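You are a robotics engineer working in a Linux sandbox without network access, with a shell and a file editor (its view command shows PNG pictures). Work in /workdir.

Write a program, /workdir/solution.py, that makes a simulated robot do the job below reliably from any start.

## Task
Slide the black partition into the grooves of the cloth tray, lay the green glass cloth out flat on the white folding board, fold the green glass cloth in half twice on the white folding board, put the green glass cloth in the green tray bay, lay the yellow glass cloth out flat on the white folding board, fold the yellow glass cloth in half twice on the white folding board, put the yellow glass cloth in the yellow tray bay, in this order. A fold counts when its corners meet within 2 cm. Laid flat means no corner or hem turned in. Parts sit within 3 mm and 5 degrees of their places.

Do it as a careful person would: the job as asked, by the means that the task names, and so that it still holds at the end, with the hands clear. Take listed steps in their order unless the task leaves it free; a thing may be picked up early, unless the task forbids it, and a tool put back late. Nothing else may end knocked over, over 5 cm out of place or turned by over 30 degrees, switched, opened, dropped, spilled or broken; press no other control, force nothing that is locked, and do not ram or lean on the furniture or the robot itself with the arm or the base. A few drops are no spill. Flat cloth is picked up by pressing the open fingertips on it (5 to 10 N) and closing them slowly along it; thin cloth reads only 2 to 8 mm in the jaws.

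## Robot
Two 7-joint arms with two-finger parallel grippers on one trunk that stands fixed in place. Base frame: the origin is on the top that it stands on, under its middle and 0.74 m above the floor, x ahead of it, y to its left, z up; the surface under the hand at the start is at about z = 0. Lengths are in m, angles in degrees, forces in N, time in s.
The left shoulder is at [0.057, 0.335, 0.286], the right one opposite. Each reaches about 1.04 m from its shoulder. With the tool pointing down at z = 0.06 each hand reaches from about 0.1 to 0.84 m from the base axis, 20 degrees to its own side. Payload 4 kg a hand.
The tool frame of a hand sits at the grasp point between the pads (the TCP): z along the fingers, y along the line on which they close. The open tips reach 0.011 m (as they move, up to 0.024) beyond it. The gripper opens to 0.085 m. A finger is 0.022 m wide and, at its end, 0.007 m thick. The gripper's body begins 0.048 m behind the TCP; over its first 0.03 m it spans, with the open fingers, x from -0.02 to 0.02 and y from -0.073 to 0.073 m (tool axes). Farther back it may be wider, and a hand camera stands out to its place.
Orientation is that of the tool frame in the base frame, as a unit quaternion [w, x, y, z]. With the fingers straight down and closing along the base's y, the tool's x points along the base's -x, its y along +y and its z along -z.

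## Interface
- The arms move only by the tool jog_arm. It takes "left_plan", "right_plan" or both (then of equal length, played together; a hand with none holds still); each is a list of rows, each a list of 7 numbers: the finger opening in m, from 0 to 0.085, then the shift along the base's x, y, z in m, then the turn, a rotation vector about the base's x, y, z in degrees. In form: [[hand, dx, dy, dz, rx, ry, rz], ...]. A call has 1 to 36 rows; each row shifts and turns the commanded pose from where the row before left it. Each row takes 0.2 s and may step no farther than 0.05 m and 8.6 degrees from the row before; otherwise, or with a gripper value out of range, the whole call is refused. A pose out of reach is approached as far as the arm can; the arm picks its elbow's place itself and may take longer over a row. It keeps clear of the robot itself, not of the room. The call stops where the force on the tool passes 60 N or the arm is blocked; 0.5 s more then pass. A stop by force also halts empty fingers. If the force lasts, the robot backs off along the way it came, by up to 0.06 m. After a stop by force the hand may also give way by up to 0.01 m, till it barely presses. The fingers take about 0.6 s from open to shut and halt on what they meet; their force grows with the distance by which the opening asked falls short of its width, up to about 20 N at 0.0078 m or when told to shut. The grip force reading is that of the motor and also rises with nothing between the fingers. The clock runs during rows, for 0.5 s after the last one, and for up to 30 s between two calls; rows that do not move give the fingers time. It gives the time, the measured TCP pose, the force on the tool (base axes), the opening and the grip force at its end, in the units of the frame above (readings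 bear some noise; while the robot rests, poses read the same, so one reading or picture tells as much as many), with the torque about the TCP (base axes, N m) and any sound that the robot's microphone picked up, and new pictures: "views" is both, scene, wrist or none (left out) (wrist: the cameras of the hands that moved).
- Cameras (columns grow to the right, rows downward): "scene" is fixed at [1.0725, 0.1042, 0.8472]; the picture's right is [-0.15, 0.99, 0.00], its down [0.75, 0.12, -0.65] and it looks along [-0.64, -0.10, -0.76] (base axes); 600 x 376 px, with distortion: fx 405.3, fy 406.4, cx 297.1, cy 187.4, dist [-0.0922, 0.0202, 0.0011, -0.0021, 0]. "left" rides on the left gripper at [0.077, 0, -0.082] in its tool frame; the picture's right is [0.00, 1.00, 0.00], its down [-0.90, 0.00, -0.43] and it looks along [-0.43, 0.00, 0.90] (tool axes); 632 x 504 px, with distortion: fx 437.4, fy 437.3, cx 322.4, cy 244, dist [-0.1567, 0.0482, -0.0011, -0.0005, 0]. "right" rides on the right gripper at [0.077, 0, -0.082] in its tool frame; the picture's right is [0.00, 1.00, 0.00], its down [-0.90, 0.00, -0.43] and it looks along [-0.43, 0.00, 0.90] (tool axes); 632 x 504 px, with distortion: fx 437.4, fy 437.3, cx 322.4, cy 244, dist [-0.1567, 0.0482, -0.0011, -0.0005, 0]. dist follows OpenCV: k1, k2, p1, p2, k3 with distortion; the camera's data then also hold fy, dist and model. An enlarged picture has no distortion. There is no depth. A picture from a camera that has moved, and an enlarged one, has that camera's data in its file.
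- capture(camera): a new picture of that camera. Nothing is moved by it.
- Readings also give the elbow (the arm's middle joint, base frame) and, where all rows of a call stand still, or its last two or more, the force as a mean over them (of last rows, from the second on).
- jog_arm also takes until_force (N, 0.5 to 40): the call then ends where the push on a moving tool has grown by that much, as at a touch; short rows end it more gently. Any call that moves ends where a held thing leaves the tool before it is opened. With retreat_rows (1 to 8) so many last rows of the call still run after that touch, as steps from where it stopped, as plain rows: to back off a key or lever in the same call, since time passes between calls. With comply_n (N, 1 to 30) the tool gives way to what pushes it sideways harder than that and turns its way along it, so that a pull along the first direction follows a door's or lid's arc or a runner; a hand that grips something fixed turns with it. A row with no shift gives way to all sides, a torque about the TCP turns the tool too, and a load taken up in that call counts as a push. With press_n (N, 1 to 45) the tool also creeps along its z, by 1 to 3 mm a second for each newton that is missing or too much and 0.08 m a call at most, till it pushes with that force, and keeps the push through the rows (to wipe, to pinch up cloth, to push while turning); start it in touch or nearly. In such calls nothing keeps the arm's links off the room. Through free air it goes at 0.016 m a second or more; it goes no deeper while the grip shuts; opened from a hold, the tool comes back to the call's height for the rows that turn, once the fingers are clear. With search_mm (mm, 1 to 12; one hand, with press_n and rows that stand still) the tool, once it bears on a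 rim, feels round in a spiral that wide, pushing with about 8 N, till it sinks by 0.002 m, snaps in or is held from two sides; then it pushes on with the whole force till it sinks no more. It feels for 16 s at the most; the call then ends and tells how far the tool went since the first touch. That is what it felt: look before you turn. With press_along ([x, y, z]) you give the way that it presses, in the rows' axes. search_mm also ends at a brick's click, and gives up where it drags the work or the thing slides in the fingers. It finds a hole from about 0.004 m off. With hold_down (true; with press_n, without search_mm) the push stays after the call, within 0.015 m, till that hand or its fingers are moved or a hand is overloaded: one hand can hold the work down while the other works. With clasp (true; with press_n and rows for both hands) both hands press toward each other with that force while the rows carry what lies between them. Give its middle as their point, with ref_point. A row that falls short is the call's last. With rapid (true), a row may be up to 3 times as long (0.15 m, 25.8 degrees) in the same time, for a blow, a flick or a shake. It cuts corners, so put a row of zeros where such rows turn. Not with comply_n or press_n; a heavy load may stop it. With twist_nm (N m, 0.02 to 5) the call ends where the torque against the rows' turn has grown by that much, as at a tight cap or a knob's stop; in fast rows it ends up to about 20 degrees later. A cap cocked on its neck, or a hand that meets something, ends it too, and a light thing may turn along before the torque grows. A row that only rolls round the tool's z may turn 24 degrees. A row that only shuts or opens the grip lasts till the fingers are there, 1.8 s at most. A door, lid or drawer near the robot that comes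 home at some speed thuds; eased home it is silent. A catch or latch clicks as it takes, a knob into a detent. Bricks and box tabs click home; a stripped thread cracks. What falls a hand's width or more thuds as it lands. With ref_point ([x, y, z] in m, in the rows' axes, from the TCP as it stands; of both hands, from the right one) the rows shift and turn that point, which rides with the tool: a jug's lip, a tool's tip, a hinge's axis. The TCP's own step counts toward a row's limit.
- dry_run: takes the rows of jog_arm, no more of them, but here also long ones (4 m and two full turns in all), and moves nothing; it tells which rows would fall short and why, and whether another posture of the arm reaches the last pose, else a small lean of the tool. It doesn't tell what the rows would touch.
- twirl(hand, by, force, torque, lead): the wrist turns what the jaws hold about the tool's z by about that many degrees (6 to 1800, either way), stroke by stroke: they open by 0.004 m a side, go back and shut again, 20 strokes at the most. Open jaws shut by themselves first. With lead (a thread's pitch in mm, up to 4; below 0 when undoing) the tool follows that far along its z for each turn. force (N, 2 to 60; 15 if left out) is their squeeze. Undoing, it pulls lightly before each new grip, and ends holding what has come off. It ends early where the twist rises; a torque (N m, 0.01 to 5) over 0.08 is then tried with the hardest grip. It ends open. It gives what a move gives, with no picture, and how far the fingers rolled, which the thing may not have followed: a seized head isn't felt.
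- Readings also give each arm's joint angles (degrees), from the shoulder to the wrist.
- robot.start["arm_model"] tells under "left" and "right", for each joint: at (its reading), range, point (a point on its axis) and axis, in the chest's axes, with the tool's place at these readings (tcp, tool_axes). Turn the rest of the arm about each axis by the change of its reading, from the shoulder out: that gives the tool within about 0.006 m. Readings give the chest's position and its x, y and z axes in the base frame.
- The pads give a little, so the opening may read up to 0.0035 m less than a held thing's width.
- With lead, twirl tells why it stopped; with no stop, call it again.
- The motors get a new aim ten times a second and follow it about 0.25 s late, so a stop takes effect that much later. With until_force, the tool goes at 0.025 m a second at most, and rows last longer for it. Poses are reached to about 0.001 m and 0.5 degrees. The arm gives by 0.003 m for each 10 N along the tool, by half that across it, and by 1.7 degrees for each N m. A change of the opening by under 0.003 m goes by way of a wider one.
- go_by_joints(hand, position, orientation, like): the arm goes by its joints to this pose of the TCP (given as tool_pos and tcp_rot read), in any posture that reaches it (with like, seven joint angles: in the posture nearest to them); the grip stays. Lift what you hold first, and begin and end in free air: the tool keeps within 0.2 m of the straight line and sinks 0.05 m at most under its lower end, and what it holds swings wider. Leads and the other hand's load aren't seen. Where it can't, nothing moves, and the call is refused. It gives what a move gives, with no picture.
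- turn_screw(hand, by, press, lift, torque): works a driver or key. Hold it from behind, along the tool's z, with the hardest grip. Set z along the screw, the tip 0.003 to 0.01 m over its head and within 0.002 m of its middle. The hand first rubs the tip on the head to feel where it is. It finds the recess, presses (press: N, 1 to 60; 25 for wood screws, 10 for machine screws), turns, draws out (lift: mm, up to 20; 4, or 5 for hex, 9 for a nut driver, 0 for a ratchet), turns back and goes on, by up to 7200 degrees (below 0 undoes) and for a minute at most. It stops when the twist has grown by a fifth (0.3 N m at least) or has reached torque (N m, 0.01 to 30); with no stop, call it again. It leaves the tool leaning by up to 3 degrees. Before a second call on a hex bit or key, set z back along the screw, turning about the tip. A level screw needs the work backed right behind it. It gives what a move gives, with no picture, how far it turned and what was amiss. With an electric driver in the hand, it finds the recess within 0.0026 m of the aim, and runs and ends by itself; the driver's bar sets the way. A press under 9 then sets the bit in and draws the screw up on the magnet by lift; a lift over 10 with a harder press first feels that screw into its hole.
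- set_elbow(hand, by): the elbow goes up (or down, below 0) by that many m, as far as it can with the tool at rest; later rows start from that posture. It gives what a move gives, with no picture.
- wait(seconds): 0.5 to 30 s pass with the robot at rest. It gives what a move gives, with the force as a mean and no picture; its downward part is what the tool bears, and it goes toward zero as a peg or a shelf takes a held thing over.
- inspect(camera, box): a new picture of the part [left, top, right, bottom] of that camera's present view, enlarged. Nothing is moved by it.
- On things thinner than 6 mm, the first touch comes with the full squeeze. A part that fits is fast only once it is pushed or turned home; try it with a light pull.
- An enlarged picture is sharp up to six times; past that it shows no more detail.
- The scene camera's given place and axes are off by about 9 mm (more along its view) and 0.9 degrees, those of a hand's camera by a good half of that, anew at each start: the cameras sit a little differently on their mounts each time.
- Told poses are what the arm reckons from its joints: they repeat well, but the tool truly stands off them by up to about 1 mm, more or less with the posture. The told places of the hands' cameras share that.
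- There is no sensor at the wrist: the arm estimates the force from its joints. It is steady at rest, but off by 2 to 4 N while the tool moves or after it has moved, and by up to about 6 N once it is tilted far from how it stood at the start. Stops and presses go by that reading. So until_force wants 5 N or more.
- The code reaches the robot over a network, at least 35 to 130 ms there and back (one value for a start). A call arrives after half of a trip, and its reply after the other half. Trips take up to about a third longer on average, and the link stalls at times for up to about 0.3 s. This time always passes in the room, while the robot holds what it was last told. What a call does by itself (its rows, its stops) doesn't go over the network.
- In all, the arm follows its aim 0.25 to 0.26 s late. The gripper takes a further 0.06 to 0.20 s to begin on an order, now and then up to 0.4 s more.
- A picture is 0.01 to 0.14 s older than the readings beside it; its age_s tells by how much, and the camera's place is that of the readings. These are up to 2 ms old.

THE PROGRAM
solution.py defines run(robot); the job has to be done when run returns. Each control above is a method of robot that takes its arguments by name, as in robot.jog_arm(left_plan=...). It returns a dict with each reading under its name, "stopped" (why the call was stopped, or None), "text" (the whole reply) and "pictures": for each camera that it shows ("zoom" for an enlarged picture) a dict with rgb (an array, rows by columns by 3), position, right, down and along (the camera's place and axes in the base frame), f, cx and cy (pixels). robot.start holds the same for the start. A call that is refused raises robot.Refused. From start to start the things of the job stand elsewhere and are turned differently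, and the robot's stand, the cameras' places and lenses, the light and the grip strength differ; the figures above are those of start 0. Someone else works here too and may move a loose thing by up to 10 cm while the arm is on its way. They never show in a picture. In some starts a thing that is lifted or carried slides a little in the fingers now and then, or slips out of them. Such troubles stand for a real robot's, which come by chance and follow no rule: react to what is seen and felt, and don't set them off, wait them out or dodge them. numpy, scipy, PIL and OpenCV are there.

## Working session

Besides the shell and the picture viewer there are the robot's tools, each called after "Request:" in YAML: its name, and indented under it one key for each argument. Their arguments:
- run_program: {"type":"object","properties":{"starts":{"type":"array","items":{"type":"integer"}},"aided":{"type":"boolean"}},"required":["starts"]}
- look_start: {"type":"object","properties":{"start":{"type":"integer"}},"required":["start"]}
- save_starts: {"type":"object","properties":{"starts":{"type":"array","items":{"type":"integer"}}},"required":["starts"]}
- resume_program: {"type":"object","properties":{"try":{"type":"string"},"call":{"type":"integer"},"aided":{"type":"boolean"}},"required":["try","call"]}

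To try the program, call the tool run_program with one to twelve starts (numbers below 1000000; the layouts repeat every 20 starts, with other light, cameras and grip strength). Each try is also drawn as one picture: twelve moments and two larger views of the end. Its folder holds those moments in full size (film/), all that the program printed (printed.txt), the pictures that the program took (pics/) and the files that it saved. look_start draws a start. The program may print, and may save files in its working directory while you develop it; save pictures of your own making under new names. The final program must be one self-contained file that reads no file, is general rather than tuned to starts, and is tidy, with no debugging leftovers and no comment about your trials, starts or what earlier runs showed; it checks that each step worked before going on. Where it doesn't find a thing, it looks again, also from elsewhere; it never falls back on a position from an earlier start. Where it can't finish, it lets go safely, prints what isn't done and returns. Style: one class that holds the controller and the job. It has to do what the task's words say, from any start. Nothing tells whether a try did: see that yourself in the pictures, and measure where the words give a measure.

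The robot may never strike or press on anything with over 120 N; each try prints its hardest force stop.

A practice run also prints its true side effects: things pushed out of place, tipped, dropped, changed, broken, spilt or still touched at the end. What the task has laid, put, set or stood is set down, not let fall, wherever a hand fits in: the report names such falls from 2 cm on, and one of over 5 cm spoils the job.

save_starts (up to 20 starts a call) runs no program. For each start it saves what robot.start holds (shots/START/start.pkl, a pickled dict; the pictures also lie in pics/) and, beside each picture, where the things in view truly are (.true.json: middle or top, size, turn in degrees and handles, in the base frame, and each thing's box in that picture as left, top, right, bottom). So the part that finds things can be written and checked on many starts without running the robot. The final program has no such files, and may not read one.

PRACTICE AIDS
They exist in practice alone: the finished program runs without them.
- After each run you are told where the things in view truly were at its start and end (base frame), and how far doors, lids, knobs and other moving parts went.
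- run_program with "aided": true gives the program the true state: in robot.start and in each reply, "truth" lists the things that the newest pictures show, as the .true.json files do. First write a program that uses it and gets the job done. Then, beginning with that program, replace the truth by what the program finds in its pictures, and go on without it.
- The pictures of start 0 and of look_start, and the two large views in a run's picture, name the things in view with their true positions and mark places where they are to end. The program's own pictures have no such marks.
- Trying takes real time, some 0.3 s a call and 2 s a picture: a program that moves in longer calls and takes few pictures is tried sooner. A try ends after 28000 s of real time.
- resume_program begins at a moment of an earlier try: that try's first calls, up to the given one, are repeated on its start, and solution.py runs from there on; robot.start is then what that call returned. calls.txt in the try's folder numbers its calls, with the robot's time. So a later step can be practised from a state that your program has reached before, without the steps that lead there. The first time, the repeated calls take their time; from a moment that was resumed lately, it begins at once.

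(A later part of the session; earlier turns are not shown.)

```bash
cd /workdir/dev; cat p5_clothmove.py p7_fold.py
```

```text
    # ---------------------------------------------------------------- handling a cloth

    def spot(self, hand, place, way, stay=True, then=0.0):
        """A place at which a hand closes along this way, with a yaw that leaves room for a turn by so much.

        With stay, the finger to which the way points stays where it lands and the other comes to it."""
        options = self.wrap(self.heading(way) - 90, 180) + 180 * np.arange(-2, 3)
        yaw = min(options, key=lambda option: max(abs(SIDE[hand] * y - 145) for y in (option, option + then)))
        return SimpleNamespace(place=place, yaw=yaw, stay=self.unit(way) * stay)

    def lean_at(self, hand, spot):
        """How far the hand has to lean to reach this spot with both fingertips."""
        return np.hypot(*self.by_tips(hand, np.append(spot.place, 0.005), spot.yaw, way=self.way(spot.yaw))[4:])

    def has_room(self, hand, spot, opening=BITE):
        """Whether the hand reaches this spot and its fingers, so far open, come down clear of the tray and the stand."""
        span = spot.place + np.linspace(-1, 1, 7)[:, None] * (opening / 2 + 0.015) * self.way(spot.yaw + 90)
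        gaps = [(np.abs(self.within(frame, span)) - np.array(size[:2]) / 2).max(1).min()
                for frame, size in ((self.tray, TRAY), (self.stand, STAND)) if frame is not None]
        return self.lean_at(hand, spot) < 28 and min(gaps) > 0.016 and spot.place[0] > 0.17 and SIDE[hand] * spot.place[1] > -0.22

    def splay(self, places):
        """For hands at these places, the leans that keep their wrists and cameras apart."""
        middle = np.mean(list(places.values()), 0)
        return {h: self.unit(middle - place) * np.clip(320 * (0.1 - np.linalg.norm(middle - place)), 0, 16) for h, place in places.items()}

    def touching(self, spots):
        """The poses in which the fingertips nearly touch at these spots."""
        leans = self.splay({h: spot.place for h, spot in spots.items()})
        if len(spots) == 2 and spots["left"].place[1] - spots["right"].place[1] < 0.1:
            near = min(spots, key=lambda h: spots[h].place[0])
            way = self.way(spots[near].yaw)
            leans[near] = max(np.linalg.norm(leans[near]), 12) * way * np.sign(way @ (spots[near].place - self.shoulder[near][:2]))
        return {h: self.by_tips(h, np.append(spot.place, self.surface(spot.place) + 0.004), spot.yaw, leans[h], self.way(spot.yaw))
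                for h, spot in spots.items()}

    def land(self, spots, opening, seen):
        """Brings the fingertips down to their spots, unless the cloth turns out not to lie as it was seen."""
        self.grip.update({h: opening for h in spots})
        down = self.touching(spots)
        return (self.travel({h: pose + [0, 0, 0.055, 0, 0, 0] for h, pose in down.items()}, height=0.1, rest=2)
                and all(self.agreement(h, spot.place, seen) > 0.5 for h, spot in spots.items())
                and (self.move({h: [pose] for h, pose in down.items()}, step=0.025) or not self.now["stopped"]))

    def press(self, drifts, openings, force=6.0, turn=0.0):
        """Presses the fingertips down, then takes the jaws through these openings while each hand drifts and turns so far."""
        rows = len(openings)
        self.jog({h: [[self.grip[h]] + [0] * 6] * 4 + [[width, *np.divide(drift, rows), 0, 0, 0, turn / rows] for width in openings]
                  for h, drift in drifts.items()}, press_n=force)
        for h in drifts:
            self.grip[h], self.pressed[h] = openings[-1], force

    def pinch(self, spots, seen, opening=BITE, gathered=0.016, rows=2, force=6.0):
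        """Pinches cloth up: gathers it to a ridge of this width while pressing, eases off, and shuts on the ridge."""
        if not (all(self.has_room(h, spot, opening) for h, spot in spots.items()) and self.land(spots, opening, seen)):
            return False
        self.press({h: spot.stay * (opening - gathered) / 2 for h, spot in spots.items()}, np.linspace(opening, gathered, rows + 1)[1:], force)
        self.lift(spots, 0.0016)
        self.set_grip(spots, 0.0, 1)
        for h, spot in spots.items():
            self.load[h] = SimpleNamespace(cloth=True, opening=opening, stay=spot.stay @ self.way(spot.yaw + 90))
        self.lift(spots, 0.02, step=0.01)
        return all(self.now[h + "_opening"] > 0.00155 for h in spots)

    def inward(self, hand):
        """The way from a pinching hand to the finger that stayed; nothing if both moved."""
        return self.load[hand].stay * self.way(self.where(hand)[3] + 90)

    def put_down(self, hands=HANDS):
        """Sets pinched cloth down and opens the fingers while they press, which draws the ridge flat again.

        The fingers come down slanting inward, so that the loose tip is wiped outward and not under."""
        hands = [h for h in hands if self.load[h]]
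        if not hands:
            return
        if max(self.tips(h)[2] for h in hands) > 0.07:
            if not any(self.holds(h) for h in hands):
                return self.let_go(hands, 0.03)
            self.carry([self.together(hands, self.at(self.board, -0.05, 0), 0.035)], step=0.025)
        inward = {h: self.inward(h) for h in hands}
        spots = {h: SimpleNamespace(place=self.tips(h)[:2] + 0.02 * inward[h], yaw=self.where(h)[3]) for h in hands}
        self.move({h: [pose] for h, pose in self.touching(spots).items()}, step=0.012)
        opening = max(self.load[h].opening for h in hands) + 0.004
        self.press({h: -inward[h] * (opening / 2 + 0.023) for h in hands}, np.linspace(0, opening, 5)[1:])
        self.load.update({h: None for h in hands})
        self.lift(hands, 0.06)

    def together(self, hands, middle, z, turn=0.0, tilt=(0.0, 0.0), wider=0.0):
        """Poses that take the hands as one: the middle of their fingertips to this place, turned about it and tilted."""
        centre = np.mean([self.tips(h)[:2] for h in hands], 0)
        arms = {h: self.tips(h)[:2] - centre for h in hands}
        places = {h: middle + self.way(self.heading(arm) + turn) * (np.linalg.norm(arm) + wider / 2) for h, arm in arms.items()}
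        leans = self.splay(places)
        return {h: self.by_tips(h, np.append(places[h], z), self.where(h)[3] + turn, leans[h] + tilt) for h in hands}

    def carry(self, stations, **options):
        """Takes the hands through these stations; tells whether nothing stopped them and they still hold the cloth."""
        self.move({h: [station[h] for station in stations] for h in stations[0]}, **options)
        return all(self.holds(h) for h in stations[0]) and ("until_force" in options or not self.now["stopped"])

    def hang(self, hands, place, z, turn=0.0):
        """Lifts the cloth off and brings it over this place."""
        start = np.mean([self.tips(h)[:2] for h in hands], 0)
        return self.carry([self.together(hands, start + (place - start) * gone, z * high, turn * gone)
                           for gone, high in ((0.1, 0.5), (0.3, 0.9), (0.65, 1), (1, 1))], step=0.035, rest=1)

    def drape(self, hands, end, z, tilt=0.0):
        """Trails the hanging cloth down until the fingertips are at this place and height."""
        start = np.mean([self.tips(h) for h in hands], 0)
        back = self.unit(start[:2] - end)
        return self.carry([self.together(hands, start[:2] + (end - start[:2]) * gone, z + (start[2] - z) * high, 0, back * tilt * gone)
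                           for gone, high in ((0.27, 0.8), (0.55, 0.54), (0.82, 0.23), (1, 0))], step=0.025)

    def draw_over_edge(self, hands, length, end, z, tilt=0.0):
        """Lets the end of the hanging cloth down past the table's far edge and draws the cloth back over it.

        The edge wipes the trailing corners straight. The fingertips end at this (x, y) of the board."""
        if self.edge is None:
            return self.drape(hands, self.at(self.board, *end), z, tilt)
        start = self.within(self.board, np.mean([self.tips(h) for h in hands], 0))
        beyond = self.edge + 0.025 + 0.12 * length
        path = [(beyond, length + 0.03), (beyond, 0.6 * length), (self.edge - 0.25 * length, 0.4 * length),
                (self.edge - 0.7 * length, max(0.22 * length, z)), (end[0], z)]
        return self.carry([self.together(hands, self.at(self.board, x, np.interp(x, (end[0], beyond), (end[1], start[1]))), height,
                                         tilt=tilt * self.way(self.board[2])) for x, height in path], step=0.028)

    # ---------------------------------------------------------------- folding

    def points(self, seen):
        """The very tips of a four-sided outline, in the order that square() has."""
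        tips, found = self.square(seen)[0], []
        for k, tip in enumerate(tips):
            out = self.unit(self.unit(tip - tips[k - 1]) + self.unit(tip - tips[(k + 1) % 4]))
            found.append(seen.ring[np.argmax(seen.ring @ out - (np.linalg.norm(seen.ring - tip, axis=1) > 0.03))] + 0.0028 * out)
        return np.array(found)

    def has_shape(self, seen, shares, slack):
        """Whether the outline fills a rectangle with these shares of the cloth's side, as it does when the layers' corners meet."""
        sides = np.sort(cv2.minAreaRect(seen.ring.astype(np.float32))[1])
        return np.all(np.abs(sides - CLOTH * np.array(shares)) < slack) and seen.cover * CLOTH ** 2 > 0.8 * sides.prod()

    def square_up(self, seen):
        """Stretches a flat cloth that lies askew along its shorter diagonal; tells whether it needed that."""
        tips = self.points(seen)
        ends, other = sorted(([1, 3], [2, 0]), key=lambda ends: np.linalg.norm(np.subtract(*tips[ends])))
        short_by = np.linalg.norm(np.subtract(*tips[other])) - np.linalg.norm(np.subtract(*tips[ends]))
        way = self.unit(np.subtract(*tips[ends]))
        spots = {h: SimpleNamespace(place=tips[k] - SIDE[h] * 0.035 * way, yaw=SIDE[h] * 90) for h, k in zip(HANDS, ends)}
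        if short_by < 0.007:
            return False
        if self.land(spots, 0.0, seen):
            self.press({h: SIDE[h] * way * min(short_by, 0.018) for h in HANDS}, [0.0] * 4, 10)
            self.lift(HANDS, 0.04)
        return True

    def shift(self, seen, way, place, turn):
        """Presses on the folded cloth at two spots along this way, and slides it to this place of the board, turning it so far."""
        spot = self.spot("left", self.square(seen)[0].mean(0), way, then=turn)
        if not self.land({"left": spot}, 0.08, seen):
            return False
        self.press({"left": self.at(self.board, *place) - spot.place}, [0.08] * 14, 5, turn)
        self.lift(["left"], 0.05)
        return True

    def lift_ridge(self, seen, line, yaws, inset, bite, gathered):
        """Pinches the cloth at both ends of a line (x, y, heading) and lifts it until its halves slope down to either side."""
        local = self.within(line, seen.ring)
        crossing = local[np.argsort(np.abs(local[:, 1]))[:48], 0]
        ends = {h: np.median(crossing[SIDE[h] * (crossing - crossing.mean()) >= 0]) - SIDE[h] * inset for h in HANDS}
        spots = {h: SimpleNamespace(place=self.at(line, ends[h], 0), yaw=line[2] + yaw, stay=np.zeros(2)) for h, yaw in zip(HANDS, yaws)}
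        return self.pinch(spots, seen, bite, gathered, 5, 9.0) and self.lift(HANDS, 0.03, rest=1)

    def lay_doubled(self, y, tilt):
        """Lifts the ridge until both halves hang together, and lays them down with the spine toward the robot."""
        middle, apart = np.mean([self.tips(h)[:2] for h in HANDS], 0), (self.tips("left") - self.tips("right"))[:2]
        turn = self.wrap(self.board[2] + 90 - self.heading(apart))
        stations = [self.together(HANDS, middle + gone * (self.at(self.board, 0.13, y) - middle), 0.165, gone * turn, wider=gone * 0.003)
                    for gone in np.linspace(0, 1, 2 + int(abs(turn) / 14))]
        if not (self.carry(stations, step=0.03) and self.draw_over_edge(HANDS, CLOTH / 2, (0.0, y), 0.014, tilt)):
            return False
        self.slip_off(HANDS)
        return True

    def slip_off(self, hands):
        """Opens the fingers and draws them off the spine along their length, so that they don't roll it."""
        self.set_grip(hands, 0.022)
        self.load.update({h: None for h in hands})
        self.move({h: [self.in_reach(h, self.backed(self.where(h), 0.06))] for h in hands}, step=0.02)

    def fold_once(self, seen):
        """Doubles the flat cloth, unless the ridge turns out to be off its middle."""
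        tips = self.points(seen)
        left, right = tips[[1, 2]].mean(0), tips[[0, 3]].mean(0)
        line = np.array([*(left + right) / 2, self.heading(left - right)])
        return (self.lift_ridge(seen, line, (0, -180), 0.011, BITE, 0.006)
                and max(abs(self.mismatch(h, seen.colour, SIDE[h] * self.way(line[2]))[0]) for h in HANDS) < 0.015
                and self.lay_doubled(0.0, 30))

    def fold_twice(self, seen):
        """Doubles the doubled cloth, unless the ridge turns out to be off its middle; one that lies astray is only set straight."""
        tips = self.points(seen)
        line = np.array([*tips[:2].mean(0), self.heading(tips[1] - tips[0]) - 90])
        if abs(line[2] - self.board[2]) > 12 or np.linalg.norm(self.within(self.board, line) - (0.115, 0)) > 0.035:
            self.shift(seen, self.way(line[2] + 90), (0.05, 0), self.board[2] - line[2])
            return False
        return (self.lift_ridge(seen, line, (180, -180), 0.018, 0.058, 0.008)
                and np.linalg.norm(self.mismatch("left", seen.colour, self.way(line[2]))) < 0.028
                and self.lay_doubled(-0.06, 40))

    def fold_up(self, colour):
        """One go at laying the cloth out and folding it twice; gives the folded cloth as seen, or None."""
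        seen = self.lay_flat(colour)
        if self.square_up(seen):
            seen = self.find_cloth(colour)
        if not (self.has_shape(seen, (1, 1), 0.04) and self.fold_once(seen)):
            return None
        seen = self.find_cloth(colour, (0.05, 0))
        for _ in range(4):
            if not self.has_shape(seen, (0.5, 1), 0.03):
                break
            folded = self.fold_twice(seen)
            self.put_down()
            seen = self.find_cloth(colour, (0.05, -0.06 * folded))
        return seen if self.has_shape(seen, (0.5, 0.5), 0.04) else None

    # ---------------------------------------------------------------- storing

    def bay(self, colour):
        """The frame of this colour's bay; its y points away from the board."""
        return np.array([*self.at(self.tray, BAY_OFFSET if colour == "green" else -BAY_OFFSET, 0), self.wrap(self.tray[2], 180)])

    def before_bay(self, colour):
        """The place of the board from which a cloth is drawn into its bay."""
        return np.clip(self.within(self.board, self.bay(colour))[0], -0.085, 0.085), 0.03

    def turn_to_tray(self, seen):
        """Slides the folded cloth in front of its bay, turning its spine from the robot to the tray."""
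        tips = self.square(seen)[0]
        spine = self.heading(tips[2] + tips[3] - tips[0] - tips[1])
        return self.shift(seen, self.way(spine + 45), self.before_bay(seen.colour), self.wrap(self.board[2] + 90 - spine))

    def slide_into_bay(self, seen):
        """Takes the folded cloth at its spine, which faces the tray, and draws it over the wall into its bay.

        Tells whether it got as far as the wall."""
        tips = self.square(seen)[0]
        inward = self.unit(tips[0] + tips[3] - tips[1] - tips[2])
        spot = self.spot("left", tips[1:3].mean(0) + self.scoop[0] * inward, inward)
        if not (self.pinch({"left": spot}, seen, 0.06, *self.scoop[1:]) and self.now["left_opening"] > 0.0031):
            self.put_down()
            return False
        self.follow_tray()
        bay = self.bay(seen.colour)
        turn = self.wrap(bay[2] - 90 - self.heading(inward))
        path = ((-0.17, 0.045, 5), (-0.135, 0.06, 15), (-0.05, 0.058, 25), (0.02, 0.035, 25), (0.052, 0.016, 15))
        self.carry([self.together(["left"], self.at(bay, 0, y), z, turn, -tilt * self.way(bay[2] + 90)) for y, z, tilt in path], step=0.02)
        got = self.within(bay, self.tips("left"))[1]
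        self.slip_off(["left"])
        return got > -0.05

    def is_on_wall(self, colour):
        """Whether some of the cloth lies on the wall between its bay and the board."""
        bay = self.bay(colour)
        pic = self.view("left", self.at(bay, 0, -TRAY[1] / 2), 0.3, 180)
        wall = self.at(bay, np.linspace(-0.08, 0.08, 80)[:, None, None], np.linspace(0.001, 0.003, 5)[:, None] - TRAY[1] / 2)
        return self.coloured(self.sample(pic, wall, TRAY[2]), colour).mean() > 0.1

    def draw_in(self, colour):
        """Presses on a cloth that lies partly in its bay and draws it farther in."""
        bay, self.grip["left"] = self.bay(colour), 0.06
        down = self.by_tips("left", self.at(bay, 0, -0.045, TRAY_FLOOR + 0.01), bay[2] + 90)
        if self.travel({"left": down + [0, 0, 0.07, 0, 0, 0]}):
            self.move({"left": [down]}, step=0.005, until_force=6)
            self.press({"left": 0.03 * self.way(bay[2] + 90)}, [0.06] * 4)
            self.lift(["left"], 0.08)

    def store(self, seen):
        """Puts the folded cloth into its bay; tells whether it is seen to lie there."""
        colour, turned = seen.colour, False
        self.follow_tray()
        for _ in range(6):
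            if not turned:
                turned = self.turn_to_tray(seen)
            elif self.slide_into_bay(seen):
                break
            seen = self.find_cloth(colour, self.before_bay(colour))
            if not self.has_shape(seen, (0.5, 0.5), 0.045):
                return False
        else:
            return False
        for _ in range(5):
            if not self.is_on_wall(colour):
                return True
            self.draw_in(colour)
        return False
```

```bash
cd /workdir/dev; cat p6_flat.py p8_job.py run_final.txt
```

```text
    # ---------------------------------------------------------------- laying a cloth flat

    def corner_spot(self, hand, corner, then=0.0):
        """A pinch along a corner's diagonal, with both fingers on the cloth; a little askew where the hand then reaches better."""
        ways = {skew: self.way(self.heading(corner.inward) + skew) for skew in (0, 10, -10, 20, -20)}
        spots = {skew: self.spot(hand, corner.tip + 0.018 * corner.inward + BITE / 2 * way, way, then=then) for skew, way in ways.items()}
        return spots[min(spots, key=lambda skew: max(self.lean_at(hand, spots[skew]), 12) + 0.5 * abs(skew))]

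    def hem_spot(self, hand, seen, corner, leg, along, inset=0.012, **options):
        """A pinch along one of a corner's hems, so far from its tip."""
        ends = seen.ring[(corner.index + (1, -1)[leg] * (int(1000 * along) + np.array([-20, 20]))) % len(seen.ring)]
        way = self.unit(ends[1] - ends[0])
        return self.spot(hand, ends.mean(0) + inset * self.way(self.heading(way) + (90, -90)[leg]), way, **options)

    @staticmethod
    def lies_free(corner):
        """Whether a corner is a square one with long, straight hems, as a single layer has them."""
        return corner.merit > 0.4 and corner.lengths.min() > 0.08

    def grasp_spot(self, hand, seen, corner):
        """A corner that lies free is taken along its diagonal, any other by its longer hem."""
        then = self.wrap(self.board[2] - self.heading(corner.inward))
        if self.lies_free(corner) or corner.lengths.max() < 0.045:
            return self.corner_spot(hand, corner, then)
        return self.hem_spot(hand, seen, corner, int(corner.lengths.argmax()), 0.043, then=then)

    def trail(self, hand):
        """Hangs the cloth from one hand and draws it out across the board, toward the robot."""
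        side, yaw = SIDE[hand], self.where(hand)[3]
        goals = yaw + self.wrap(self.board[2] - self.heading(self.inward(hand))) + 360 * np.arange(-1, 2)
        goal = side * np.clip(min(side * goals, key=lambda y: abs(y - 180)), 60, 270)
        return (self.hang([hand], self.at(self.board, 0.12, -0.045 - side * 0.03), 0.36, goal - yaw)
                and self.draw_over_edge([hand], 0.33, (-0.145, -0.03 + side * 0.07), 0.032))

    def hang_across(self, x, y, z, span=0.0):
        """Hangs the cloth from both hands, side by side and at least this far apart, over this place of the board."""
        apart, top = (self.tips("left") - self.tips("right"))[:2], self.at(self.board, x, y)
        held = self.hang(HANDS, top, z, self.wrap(self.board[2] + 90 - self.heading(apart)))
        if held and span > np.linalg.norm(apart) + 0.002:
            held = self.carry([self.together(HANDS, top, z, wider=min(span - np.linalg.norm(apart), 0.06))], step=0.005, until_force=6)
        return held

    def lay_by_corners(self, sense):
        """Lays the cloth, held at two neighbouring corners, on the middle of the board; sense is the way it is drawn along x."""
        if sense < 0 and self.hang_across(0.1, 0, 0.26, 0.18):
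            self.draw_over_edge(HANDS, 0.23, (-0.078, 0), 0.032)
        if sense > 0 and self.hang_across(-0.2, 0, 0.26, 0.18):
            self.drape(HANDS, self.at(self.board, 0.09, 0), 0.032)
        self.put_down()

    def hem_odds(self, seen, a, b):
        """How likely it is that these corners of the outline are the two ends of one of the cloth's hems."""
        hem = b.tip - a.tip
        if not (0.215 < np.linalg.norm(hem) < 0.3 and min(a.legs[0] @ self.unit(hem), -b.legs[1] @ self.unit(hem)) > 0.88):
            return 0.0
        along = (b.index - a.index) % len(seen.ring) / 1000
        return 1 / (1 + np.exp(47 * abs(along - CLOTH) + 13 * (a.relief + b.relief) - 0.8 * np.log(a.merit * b.merit) - 4.3))

    def lay_by_pair(self, seen, skip):
        """Takes the two best neighbouring corners and lays the cloth out by them; tells whether there were any."""
        options = []
        for a, b in itertools.permutations([c for c in seen.corners if c.merit > 0.1], 2):
            odds = self.hem_odds(seen, a, b)
            for sense, ends in ((-1, (a, b)), (1, (b, a))):
                turn = self.wrap(self.board[2] + sense * 90 - self.heading(b.tip - a.tip))
                if odds > np.interp(seen.cover, (0.42, 0.56, 0.75), (1, 0.3, 0.02)) and abs(turn) < 110:
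                    spots = {h: self.corner_spot(h, c, turn) for h, c in zip(HANDS, ends)}
                    if all(self.has_room(h, spot) for h, spot in spots.items()):
                        options.append((odds - abs(turn) / 900 - 0.1 * (sense > 0), sense, spots))
        if not options:
            return False
        options.sort(key=lambda option: -option[0])
        _, sense, spots = options[skip % min(len(options), 3)]
        if self.pinch(spots, seen):
            self.lay_by_corners(sense)
        self.put_down()
        return True

    def can_join(self, holder, spot):
        """Whether the other hand can pinch at this spot without the arms crossing."""
        ahead, aside = self.within((*self.tips(holder)[:2], self.board[2]), spot.place)
        return self.has_room(OTHER[holder], spot) and SIDE[holder] * aside < 0.3 * abs(ahead)

    def lay_with_neighbour(self, holder, seen, single):
        """Lays the cloth out by the held corner and by a free one whose hem runs to it; tells whether there was one.

        Unless that corner is known to be a single layer, it is taken by this hem, clear of what may lie on it."""
        free = OTHER[holder]
        for corner in seen.corners:
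            back = self.tips(holder)[:2] - corner.tip
            leg = int(np.argmax(corner.legs @ back))
            likely = corner.merit > 0.2 if single else corner.merit > 0.55 and corner.lengths.min() > 0.055
            if likely and 0.16 < np.linalg.norm(back) < 0.265 and corner.legs[leg] @ self.unit(back) > 0.88:
                then = self.wrap(self.board[2] + SIDE[holder] * 90 - self.heading(back))
                spot = self.corner_spot(free, corner, then) if single else self.hem_spot(free, seen, corner, leg, 0.043, then=then)
                if self.can_join(holder, spot):
                    if self.pinch({free: spot}, seen):
                        self.lay_by_corners(-1)
                    return True
        return False

    def open_out(self, holder, seen, tail, least):
        """Takes a hem near the trailing corner as well and doubles the cloth askew, which lays a neighbour of the held corner bare.

        Tells whether a hem of at least this length lay free for that."""
        free, side, back = OTHER[holder], SIDE[holder], self.tips(holder)[:2] - tail.tip
        for leg in np.argsort(-side * tail.legs @ self.way(self.board[2] + 90)):
            spot = self.hem_spot(free, seen, tail, leg, np.clip(tail.lengths[leg] - 0.035, 0.07, 0.1), stay=False, then=-side * 90)
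            if (np.linalg.norm(back) > 0.265 and tail.merit > 0.3 and tail.lengths[leg] > least
                    and tail.legs[leg] @ self.unit(back) < 0.89 and self.can_join(holder, spot)):
                if (self.pinch({free: spot}, seen) and self.hang_across(-0.15, side * 0.015, 0.26)
                        and self.drape(HANDS, self.at(self.board, 0.125, side * 0.015), 0.032)):
                    self.put_down([free])
                    self.lay_with_neighbour(holder, self.overlook(holder, seen.colour), True)
                return True
        return False

    def first_grasp(self, seen, skip):
        """A hand and a spot at which to take the cloth up: by a corner, or else by its edge."""
        hands = HANDS if self.within(self.board, seen.centre)[1] > 0.03 else HANDS[::-1]
        options = [[(h, self.grasp_spot(h, seen, corner)) for h in hands] for corner in seen.corners]
        for point in sorted(seen.ring[::40], key=lambda p: np.linalg.norm(p - self.board[:2])):
            inward = self.unit(seen.centre - point)
            options.append([(h, self.spot(h, point + 0.044 * inward, inward)) for h in hands])
        options = [fit[0] for fit in ([grasp for grasp in option if self.has_room(*grasp)] for option in options) if fit]
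        if not options:
            raise RuntimeError("the %s cloth lies out of reach" % seen.colour)
        return options[skip % len(options)]

    def unfurl(self, seen, skip):
        """Trails the cloth by one corner after another until the other hand finds a hem by which to open it out."""
        hand, spot = self.first_grasp(seen, skip)
        for least in (0.1, 0.085, 0.05):
            if not (self.pinch({hand: spot}, seen) and self.trail(hand)):
                break
            held, seen = self.tips(hand)[:2], self.overlook(hand, seen.colour)
            if not seen.corners:
                break
            tail = max(seen.corners, key=lambda c: (c.merit + 0.05) * np.exp(np.linalg.norm(c.tip - held) / 0.03))
            if self.lay_with_neighbour(hand, seen, False) or self.open_out(hand, seen, tail, least):
                break
            self.put_down()
            if self.has_room(OTHER[hand], self.grasp_spot(OTHER[hand], seen, tail)):
                hand = OTHER[hand]
            spot = self.grasp_spot(hand, seen, tail)
        self.put_down()

    def square(self, seen):
        """The quad's corners (far right, far left, near left, near right), how far each is blunted, and the sides."""
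        tips, short = self.quad(seen.ring)
        first = int(np.argmax(self.within(self.board, tips) @ [1, -1]))
        tips, short = np.roll(tips, -first, 0), np.roll(short, -first)
        return tips, short, np.linalg.norm(np.roll(tips, -1, 0) - tips, axis=1)

    def sharpness(self, seen):
        """The merits of the four corners of a cloth that lies nearly open; nothing for one that is turned in."""
        tips, short, _ = self.square(seen)
        return [max([c.merit for c in seen.corners if np.linalg.norm(c.tip - tip) < 0.014 and gap < 0.009], default=0.0)
                for tip, gap in zip(tips, short)]

    def drag(self, seen, sense):
        """Pulls the cloth a little way by its far or its near corners, which draws out wrinkles and sets it straight."""
        tips = self.square(seen)[0]
        x = sense * (0.112 + max(sense * self.within(self.board, tips.mean(0))[0] + 0.018, 0.0))
        spots = {h: SimpleNamespace(place=tips[k] + 0.035 * self.unit(tips.mean(0) - tips[k]), yaw=SIDE[h] * 90)
                 for h, k in zip(HANDS, (1, 0) if sense > 0 else (2, 3))}
        if all(self.has_room(h, spot, 0.0) for h, spot in spots.items()) and self.land(spots, 0.0, seen):
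            self.press({h: self.at(self.board, x, SIDE[h] * 0.1135) - spot.place for h, spot in spots.items()}, [0.0] * 8, 5)
            self.lift(HANDS, 0.04)

    def lay_flat(self, colour):
        """Works on the cloth until it lies flat on the board; gives what was seen of it last."""
        drags = unfurled = stuck = 0
        cover = -1.0
        while self.now["clock"] < PATIENCE:
            seen = self.find_cloth(colour)
            tips, short, sides = self.square(seen)
            local, nearly = self.within(self.board, tips), seen.cover > 0.82 and sides.min() > 0.2
            if nearly:
                sharp, centred = min(self.sharpness(seen)) > 0.2, np.abs(local).max() < 0.17
                slack = max(CLOTH - sides.min(), (1 - seen.cover) * CLOTH)
                if sharp and centred and slack < (0.01 if drags < 2 else 0.015):
                    return seen
                if drags < 2 + sharp and short.max() < 0.011 and sides.min() > 0.235 and (sharp or slack > 0.01 or not drags):
                    far_slack = sides[2] - sides[0]
                    self.drag(seen, np.sign(far_slack) if abs(far_slack) > 0.006 and not drags else -1 if local[:, 0].mean() > 0 else 1)
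                    drags += 1
                    continue
            stuck = stuck + 1 if -0.1 < seen.cover - cover < (0.02 if nearly else 0.06) else 0
            drags, cover = 0, seen.cover
            if stuck > (8 if nearly else 3) or not self.lay_by_pair(seen, stuck // 2 if nearly else stuck):
                self.unfurl(seen, unfurled // 2)
                unfurled, cover = unfurled + 1, -1.0
        raise RuntimeError("the %s cloth could not be laid flat" % colour)

    # ---------------------------------------------------------------- the job

    scoop = (0.008, 0.009, 5, 6.0)

    def free_hands(self):
        """Sets down whatever the hands hold."""
        for h in HANDS:
            if self.load[h] and not self.load[h].cloth:
                self.set_plate_down(h)
        self.put_down()

    def persist(self, step, tries, failure):
        """Repeats a step until it tells that it worked."""
        for _ in range(tries):
            worked = False
            with contextlib.suppress(self.robot.Refused):
                worked = step()
            self.free_hands()
            if worked:
                return
        raise RuntimeError(failure)

    def do_cloth(self, colour):
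        def attempt():
            seen = self.fold_up(colour)
            return seen is not None and self.store(seen)

        self.persist(attempt, 10, "the %s cloth could not be folded and stored" % colour)

    def work(self):
        """Does the job; where it can't, it lets go and says what is left."""
        left = ["fitting the partition", "the green cloth", "the yellow cloth"]
        try:
            self.persist(self.calibrate, 3, "the board and the tray could not be measured")
            self.persist(self.fit_partition, 6, "the partition did not go into the grooves")
            for colour in ("green", "yellow"):
                del left[0]
                self.do_cloth(colour)
            left.clear()
        except RuntimeError as trouble:
            print("Stopped: %s." % trouble)
        finally:
            self.free_hands()
            self.park()
            print("Not done: %s." % ", ".join(left) if left else "The partition is fitted and both cloths lie folded in their bays.")


def run(robot):
    ClothJob(robot).work()
```

```bash
cd /workdir/dev; cat p4_clothsee.py p3_part.py
```

```text
    # ---------------------------------------------------------------- seeing a cloth

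    def surface(self, xy):
        """Height of the board or the table at this place."""
        return BOARD[2] if np.all(np.abs(self.within(self.board, xy)) < np.array(BOARD[:2]) / 2) else 0.0

    @staticmethod
    def filled(polygon, box, cell, shape):
        """The cells of a map that this polygon covers."""
        return cv2.fillPoly(np.zeros(shape, np.uint8), [np.int32(np.round((np.array(polygon) - [box[0], box[2]])[:, ::-1] / cell))], 1) > 0

    def cloth_map(self, pic, colour, box, z, cell):
        """Maps of where the picture shows this cloth, and of where it could show it; the tray is left out."""
        image, shown = self.top_view(pic, box, z, cell)
        shown &= ~self.filled(self.rectangle(self.tray, TRAY), box, cell, shown.shape)
        return self.coloured(image, colour) & shown, shown

    def outline(self, pic, colour, z=BOARD[2] + 0.0015):
        """The cloth's outline, counterclockwise with a point every millimetre; None where it is not seen."""
        cell = 0.001
        mask = self.cloth_map(pic, colour, TABLE, z, cell)[0].astype(np.uint8)
        mask = cv2.morphologyEx(mask, cv2.MORPH_OPEN, cv2.getStructuringElement(cv2.MORPH_CROSS, (3, 3)))
        contour = max(cv2.findContours(mask, cv2.RETR_EXTERNAL, cv2.CHAIN_APPROX_NONE)[0], key=cv2.contourArea, default=None)
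        if contour is None or cv2.contourArea(contour) * cell ** 2 < 0.003:
            return None
        ring = gaussian_filter1d(contour[:, 0, ::-1] * cell + [TABLE[0], TABLE[2]], 1.0, axis=0, mode="wrap")
        ring = ring if cv2.contourArea(ring.astype(np.float32), True) > 0 else ring[::-1]
        ring = np.vstack([ring, ring[:1]])
        run = np.append(0, np.cumsum(np.linalg.norm(np.diff(ring, axis=0), axis=1)))
        return np.stack([np.interp(np.arange(0, run[-1], 0.001), run, c) for c in ring.T], 1)

    @staticmethod
    def cross(a, b):
        return a[..., 0] * b[..., 1] - a[..., 1] * b[..., 0]

    @classmethod
    def straight_run(cls, points, slack):
        """How many of these points keep near a straight line."""
        for count in range(12, len(points), 3):
            if np.abs(cls.cross(points[:count] - points[0], cls.unit(points[count] - points[0]))).max() > slack + 0.02 * count / 1000:
                return count - 3
        return len(points)

    @classmethod
    def corners(cls, ring):
        """The outline's corners: tip, the way in, both legs (ways and straight lengths), angle and bluntness."""
        ahead, behind = np.roll(ring, -12, 0) - ring, np.roll(ring, 12, 0) - ring
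        angles = np.degrees(np.arctan2(cls.cross(ahead, behind), np.sum(ahead * behind, 1))) % 360
        found = []
        for k in np.flatnonzero((angles < 140) & (angles == minimum_filter1d(angles, 21, mode="wrap"))):
            sides = [ring[(k + sense * np.arange(3, min(320, len(ring) // 2))) % len(ring)] for sense in (1, -1)]
            lengths = np.array([cls.straight_run(side, 0.0015) for side in sides])
            ends = [side[:min(length, 30)] for side, length in zip(sides, lengths)]
            legs = np.array([cls.unit(end[len(end) // 2:].mean(0) - end[:len(end) // 2].mean(0)) for end in ends])
            if cls.cross(*legs) < 0.2:
                continue
            tip = ends[0].mean(0) + legs[0] * cls.cross(ends[1].mean(0) - ends[0].mean(0), legs[1]) / cls.cross(*legs)
            found.append(SimpleNamespace(tip=tip, inward=cls.unit(legs.sum(0)), legs=legs, lengths=(lengths + 3) / 1000, index=k,
                                         angle=np.degrees(np.arccos(legs[0] @ legs[1])), blunt=np.linalg.norm(ring - tip, axis=1).min()))
        for corner in found:
            corner.merit = (np.exp(-((corner.angle - 88) / 20) ** 2) * np.exp(-(max(corner.blunt - 0.002, 0) / 0.002) ** 2)
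                            * np.sqrt(min(corner.lengths.min(), 0.06) / 0.06))
        return sorted(found, key=lambda corner: -corner.merit)

    @classmethod
    def quad(cls, ring):
        """For a four-sided outline: where its sides meet (counterclockwise), and how far the cloth falls short of each place."""
        box = cv2.boxPoints(cv2.minAreaRect(ring.astype(np.float32)))
        tips = []
        for k in np.sort([np.linalg.norm(ring - corner, axis=1).argmin() for corner in box]):
            sides = [ring[(k + sense * np.arange(18, 60)) % len(ring)] for sense in (1, -1)]
            legs = [cls.unit(side[21:].mean(0) - side[:21].mean(0)) for side in sides]
            tips.append(sides[0].mean(0) + legs[0] * cls.cross(sides[1].mean(0) - sides[0].mean(0), legs[1]) / max(cls.cross(*legs), 0.5))
        return np.array(tips), np.array([np.linalg.norm(ring - tip, axis=1).min() for tip in tips])

    @staticmethod
    def cover(ring):
        """The share of a whole cloth's area that lies within this outline."""
        return cv2.contourArea(ring.astype(np.float32)) / CLOTH ** 2

    def in_view(self, pic, points, margin=0.006):
        """Which of these places the picture shows together with their surroundings."""
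        around = np.asarray(points)[:, None] + margin * np.array([[1, 0], [0, 1], [-1, 0], [0, -1]])
        return self.unhidden(pic, self.project(pic, np.concatenate([around, np.full_like(around[..., :1], BOARD[2])], -1))).all(1)

    def relief(self, pic, corner):
        """How unevenly the cloth is lit just inside a corner; a single flat layer is lit evenly."""
        steps = np.arange(0.005, 0.05, 0.002)
        patch = corner.tip + steps[:, None, None] * corner.legs[0] + steps[:, None] * corner.legs[1]
        green = self.sample(pic, patch, BOARD[2] + 0.0015)[..., 1]
        return cv2.GaussianBlur(np.log(green + 5), (0, 0), 1.2).std()

    def sample(self, pic, places, z):
        """The picture's colours at a grid of level places."""
        pixels = self.project(pic, np.concatenate([places, np.full_like(places[..., :1], z)], -1))
        return cv2.remap(pic["rgb"], pixels, None, cv2.INTER_LINEAR).astype(np.float32)

    def sight(self, pic, colour, centre):
        """What a picture shows of the cloth near this place: its outline, its corners, and whether that is all of it."""
        ring = self.outline(pic, colour, self.surface(centre) + 0.0015)
        if ring is None:
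            return None
        corners = [c for c in self.corners(ring) if self.in_view(pic, [c.tip], 0.012)[0]]
        for corner in corners:
            corner.relief = self.relief(pic, corner)
        return SimpleNamespace(colour=colour, ring=ring, centre=(ring.min(0) + ring.max(0)) / 2, cover=self.cover(ring),
                               corners=corners, whole=self.in_view(pic, ring).all())

    def find_cloth(self, colour, laid=None):
        """Looks at the whole cloth with a hand's camera; laid is the place of the board at which it was left, if known."""
        ring, seen = self.outline(self.picture("scene"), colour) if laid is None else self.at(self.board, *laid)[None], None
        for _ in range(4):
            if ring is None:
                ring = self.search(lambda pic: self.outline(pic, colour), colour + " cloth")
            near = (ring.min(0) + ring.max(0)) / 2
            if seen is None and laid is None and np.abs(self.within(self.board, near)).max() < 0.1:
                near = self.board[:2]
            on_board = self.within(self.board, near)[1] > -BOARD[1] / 2
            hand, height, slant = ("left", 0.5 if laid is None else 0.42, 18) if on_board else ("right", 0.38, 17)
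            seen = self.sight(self.view(hand, near, height, SIDE[hand] * 5, slant), colour, near)
            if seen and seen.whole:
                break
            ring = seen.ring if seen else None
        if seen is None:
            raise RuntimeError("the %s cloth was not found" % colour)
        return seen

    def overlook(self, holder, colour):
        """Looks at the cloth that this hand holds on the board: with the scene camera, or else with the other hand's."""
        if self.overseen:
            self.park()
            pic = self.close_up(self.board, (0.42, 0.46))
        else:
            free = OTHER[holder]
            watch = self.pose((0, 0, 0), SIDE[free] * 90, (0, -SIDE[free] * 42))
            watch[:3] = self.at(self.board, 0.04, SIDE[free] * 0.28, 0.38) - self.attitude(watch).apply(CAMERA)
            self.grip[free] = OPEN
            self.travel({free: watch}, rest=2)
            pic = self.picture(free)
        return self.sight(pic, colour, self.board[:2]) or SimpleNamespace(corners=[])

    def agreement(self, hand, place, seen):
        """The share of the surroundings of this place that the hand's camera shows as they were seen before."""
        box = (place[0] - 0.06, place[0] + 0.06, place[1] - 0.06, place[1] + 0.06)
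        mask, shown = self.cloth_map(self.picture(hand), seen.colour, box, self.surface(place) + 0.0015, 0.002)
        expected = self.filled(seen.ring, box, 0.002, mask.shape) & shown
        return (mask & expected).sum() / max((mask | expected).sum(), 1)

    def mismatch(self, hand, colour, outward):
        """By how much the two corners beside the ridge that this hand holds will miss each other: along their hem and across it."""
        frame, pic = np.array([*self.tips(hand)[:2], self.heading(outward)]), self.picture(hand)
        grid = np.stack(np.meshgrid(np.arange(0.055, 0.16, 0.001), np.arange(-0.05, 0.06, 0.001), indexing="ij"), -1)
        corners = []
        for side in (1, -1):
            colours = self.sample(pic, self.at(frame, grid[..., 1:], side * grid[..., :1]), BOARD[2] + 0.003)
            cells = grid[cv2.erode(np.uint8(self.coloured(colours, colour)), np.ones((3, 3))) > 0]
            if not len(cells):
                return np.full(2, CLOTH)
            corners.append(cells[cells.sum(1) > cells.sum(1).max() - 0.01].mean(0))
        return corners[0] - corners[1]

    # ---------------------------------------------------------------- the partition

    @classmethod
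    def plate_edges(cls, pic, centre, turn):
        """The partition's outline as this picture shows it; turn gives its axes (thickness, length, height)."""
        normal, along, up = turn.as_matrix().T
        facing = np.sign((pic["position"] - centre) @ normal) * normal * PARTITION[0] / 2
        edges = []
        for out, reach, run in ((up, 2, along), (-up, 2, along), (along, 1, up), (-along, 1, up)):
            middle = centre + out * PARTITION[reach] / 2
            middle = middle - facing * np.sign((pic["position"] - middle) @ out)
            half = run * PARTITION[3 - reach] / 2
            edges.append((middle - half, middle + half, out, "black"))
        return edges

    def fit_plate(self, pictures, frame, z, standing):
        """The partition near this frame and height: its frame, how far it is tilted from lying flat, and how well it fits."""
        def model(x):
            turn = Rotation.from_euler("yxz", [x[4], x[5], x[2]], degrees=True)
            return [(pic, self.plate_edges(pic, x[[0, 1, 3]], turn)) for pic in pictures]

        spread = np.array([0.03, 0.03, 10, *((1e-5, 1e-3, 1e-3) if standing else (0.01, 20, 5))])
        x, share = self.fit(model, [*frame, z, 0 if standing else 90, 0], spread, (0.02, 0.008, 0.003))
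        return SimpleNamespace(frame=x[:3], tilt=np.hypot(x[4] - 90, x[5]), standing=standing, share=share)

    def face_views(self, frame):
        """Two pictures of the partition's face."""
        yaw = min(self.yaws("left", frame[2]), key=lambda y: abs(y - 170))
        return [self.view("left", self.at(frame, 0, y), 0.26, yaw, slant) for y, slant in ((0.03, 28), (-0.03, 20))]

    def measure_plate(self, guess):
        """The partition, standing or lying, if closer views show it near this frame."""
        views, plates = self.face_views(guess), []
        for z, standing in ((PARTITION[2] / 2 + min(self.walls_round(guess), TRAY_FLOOR), True), (0.008, False)):
            near = [frame for pic in views for frame in self.dark_patches(pic, z) if np.linalg.norm(frame[:2] - guess[:2]) < 0.06]
            plates.append(self.fit_plate(views, (near + [guess])[0], z, standing))
        best = max(plates, key=lambda plate: plate.share + 0.1 * plate.standing)
        return best if best.share > (0.6 if best.standing else 0.85) or self.in_grooves(best) else None

    def find_partition(self):
        """Looks for the partition at the board's near edge, then all over the table."""
        def finder(pic):
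            return next(filter(None, map(self.measure_plate, self.dark_patches(pic, PARTITION[2] / 3)[:2])), None)

        return finder(self.view("left", self.at(self.board, -BOARD[0] / 2, 0), 0.38, 180, 17)) or self.search(finder, "partition")

    def still_stands(self, pic, frame):
        """Whether the picture shows the partition's top edge where it was measured."""
        across = np.linspace(-0.004, 0.004, 17)
        strip = [[self.at(frame, x, y, PARTITION[2]) for x in across] for y in np.linspace(-0.05, 0.05, 60)]
        profile = np.median(cv2.remap(pic["rgb"].astype(np.float32), self.project(pic, strip), None, cv2.INTER_LINEAR), axis=0)
        return np.abs(profile[3:] - profile[:-3]).sum(1).max() > 14

    def walls_round(self, frame):
        """The height of the tray's walls if this place lies within them."""
        return TRAY[2] if np.all(np.abs(self.within(self.tray, frame)) < np.array(TRAY[:2]) / 2) else 0.0

    def close_on_plate(self, centre):
        """Shuts the left hand on the partition's top edge and notes how it sits in the tool frame."""
        self.set_grip(["left"], 0.0, 4)
        tool = self.where("left")
        self.load["left"] = SimpleNamespace(cloth=False, centre=self.attitude(tool).inv().apply(centre - tool[:3]) * [1, 0, 1],
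                                            turn=FINGERS_DOWN.inv() * Rotation.from_euler("z", -90, degrees=True))
        return self.holds("left")

    def take_standing(self, frame):
        """Draws the standing partition up out of its stand."""
        yaw = min(self.yaws("left", frame[2] + 90), key=lambda y: abs(y - 90))
        self.grip["left"] = 0.05
        return (self.travel({"left": self.pose(self.at(frame, 0.03, 0, 0.12), yaw)}, rest=2)
                and self.still_stands(self.picture("left"), frame)
                and self.move({"left": [self.pose(self.at(frame, 0, 0, 0.092), yaw)]}, rest=1)
                and self.move({"left": [self.pose(self.at(frame, 0, 0, 0.053), yaw)]}, until_force=8)
                and self.close_on_plate(self.at(frame, 0, 0, PARTITION[2] / 2))
                and self.lift(["left"], 0.032 + self.walls_round(frame), step=0.012))

    def take_lying(self, plate):
        """Picks the lying partition up by its long edges and hands it to the left hand; a tilted one is first laid flat."""
        yaw = min(self.yaws("right", plate.frame[2] + 90), key=lambda y: abs(y + 90))
        place, self.grip["right"] = plate.frame[:2] - 0.06 * self.way(yaw), 0.074
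        above, down = (self.by_tips("right", np.append(place, z), yaw, way=self.way(yaw)) for z in (0.04 + self.walls_round(plate.frame), -0.005))
        if not self.travel({"right": above}):
            return False
        self.move({"right": [down]}, step=0.005, until_force=6)
        self.lift(["right"], 0.0035 - GIVE * min(self.force("right")[2], 0))
        self.set_grip(["right"], 0.0, 3)
        self.load["right"] = SimpleNamespace(cloth=False)
        if not (0.04 < self.now["right_opening"] < 0.064 and self.lift(["right"], 0.025 + self.walls_round(plate.frame), step=0.012)):
            return False
        if plate.tilt > 8 or self.now["right_opening"] < 0.055:
            self.move({"right": [self.pose(self.at(self.board, 0, 0.06, self.where("right")[2]), self.board[2] - 90)]}, step=0.03)
            return False
        centre, sideways = self.at(self.board, 0, 0, 0.065), self.way(self.board[2] + 90)
        giving, taking = self.pose(centre, self.board[2], 45 * sideways), self.pose(centre, self.board[2] + 180, -45 * sideways)
        giving[:3] -= self.attitude(giving).apply([-0.06, 0, self.tip_length(PARTITION[2]) - PARTITION[0] / 2])
        self.grip["left"] = 0.04
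        if not (self.move({"right": [giving]}, step=0.03) and self.travel({"left": self.backed(taking, 0.075)})
                and self.holds("right") and self.move({"left": [self.backed(taking, 0.023)]}, until_force=10)
                and self.close_on_plate(centre)):
            return False
        self.set_grip(["right"], OPEN)
        self.load["right"] = None
        self.move({"right": [self.backed(giving, 0.06)]}, step=0.02)
        self.park()
        return self.move({"left": [self.pose(centre + 0.025 * UP, self.board[2] + 180)]}, step=0.02)

    def backed(self, pose, by):
        """This pose, drawn back along the fingers."""
        return pose - np.append(by * self.attitude(pose).apply(UP), np.zeros(3))

    def check_hold(self):
        """Shows the held partition to the right camera and notes how it sits in the fingers now."""
        hold = self.load["left"]
        if not self.move({"left": [self.pose(self.at(self.board, 0.0, 0.03, 0.095), self.board[2] + 90)]}, step=0.035):
            return False
        tool, attitude = self.where("left"), self.attitude(self.where("left"))
        centre, turn = tool[:3] + attitude.apply(hold.centre), attitude * hold.turn
        self.grip["right"] = OPEN
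        watch = self.pose((0, 0, 0), self.board[2] - 5, 28 * self.way(self.board[2]))
        watch[:3] = self.at(self.board, -0.26, 0.0, 0.25) - self.attitude(watch).apply(CAMERA)
        self.travel({"right": watch}, rest=2)
        pic = self.picture("right")
        self.park()

        def slid(x):
            along, up = turn.apply([0, 1, 0]), attitude.apply(-UP)
            return centre + x[0] * along + x[1] * up, turn * Rotation.from_euler("x", x[2], degrees=True)

        x, share = self.fit(lambda x: [(pic, self.plate_edges(pic, *slid(x)))], np.zeros(3),
                            np.array([0.02, 0.02, 15]), (0.02, 0.008, 0.003))
        if share > 0.4 and (np.hypot(*x[:2]) > 0.002 or abs(x[2]) > 1):
            hold.centre, hold.turn = attitude.inv().apply(slid(x)[0] - tool[:3]), attitude.inv() * slid(x)[1]
        return self.holds("left")

    def over_grooves(self, bottom, shift=0.0):
        """The pose of the left hand that holds the partition in line with the grooves, its lower edge at this height."""
        frame, hold = np.array([*self.tray[:2], self.wrap(self.tray[2], 180)]), self.load["left"]
        attitude = Rotation.from_euler("z", frame[2], degrees=True) * hold.turn.inv()
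        return self.as_pose(self.at(frame, 0, shift, bottom + PARTITION[2] / 2) - attitude.apply(hold.centre), attitude, 90)

    def slide_in(self, shift):
        """Lowers the held partition into the grooves; tells whether it went home."""
        self.follow_tray()
        self.lift(["left"], 0.02)
        if not self.move({"left": [self.over_grooves(TRAY[2] + 0.015)]}, step=0.035, rest=2):
            return False
        tray = self.fit_tray(self.picture("left"), self.tray)
        if tray is None or not self.holds("left"):
            return False
        if np.linalg.norm(tray[:2] - self.tray[:2]) > 0.0015 or abs(tray[2] - self.tray[2]) > 0.6:
            self.tray = tray
        self.move({"left": [self.over_grooves(TRAY[2] + 0.004, shift)]}, step=0.02, rest=1)
        self.move({"left": [self.over_grooves(TRAY_FLOOR - 0.003, shift)]}, step=0.005, until_force=10)
        short = self.where("left")[2] - self.over_grooves(TRAY_FLOOR)[2]
        if short > 0.008 and self.holds("left"):
            self.lift(["left"], TRAY[2] + 0.02 - short, step=0.015)
        return short <= 0.008

    def in_grooves(self, plate):
        return (plate.standing and plate.share > 0.3 and np.linalg.norm(plate.frame[:2] - self.tray[:2]) < 0.004
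                and abs(self.wrap(plate.frame[2] - self.tray[2], 180)) < 3)

    def sits_in_grooves(self):
        return self.in_grooves(self.fit_plate(self.face_views(self.tray), self.tray, TRAY_FLOOR + PARTITION[2] / 2, True))

    def fit_partition(self):
        """One go at bringing the partition from wherever it is into the grooves; tells whether it is seen sitting there."""
        self.follow_tray()
        plate = self.find_partition()
        if self.in_grooves(plate):
            return True
        if plate.standing and not self.walls_round(plate.frame):
            self.stand = plate.frame
        if not (self.take_standing(plate.frame) if plate.standing else self.take_lying(plate)):
            return False
        for shift in (0.0, 0.0015, -0.0015, 0.0):
            if not self.check_hold():
                break
            if self.slide_in(shift):
                self.let_go(["left"], 0.03)
                if self.sits_in_grooves():
                    return True
                self.park()
                self.follow_tray()
                return self.sits_in_grooves()
        return False

    def set_plate_down(self, hand):
        """Lowers the partition, if this hand still has it, onto the board and lets go."""
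        if self.holds(hand):
            here = self.where(hand)
            self.move({hand: [self.pose(self.at(self.board, 0, 0.03, max(here[2], 0.06)), here[3])]}, step=0.03)
            self.lift([hand], -self.where(hand)[2], step=0.005, until_force=6)
            self.lift([hand], 0.001)
        self.let_go([hand], min(self.now[hand + "_opening"] + 0.025, OPEN))
```

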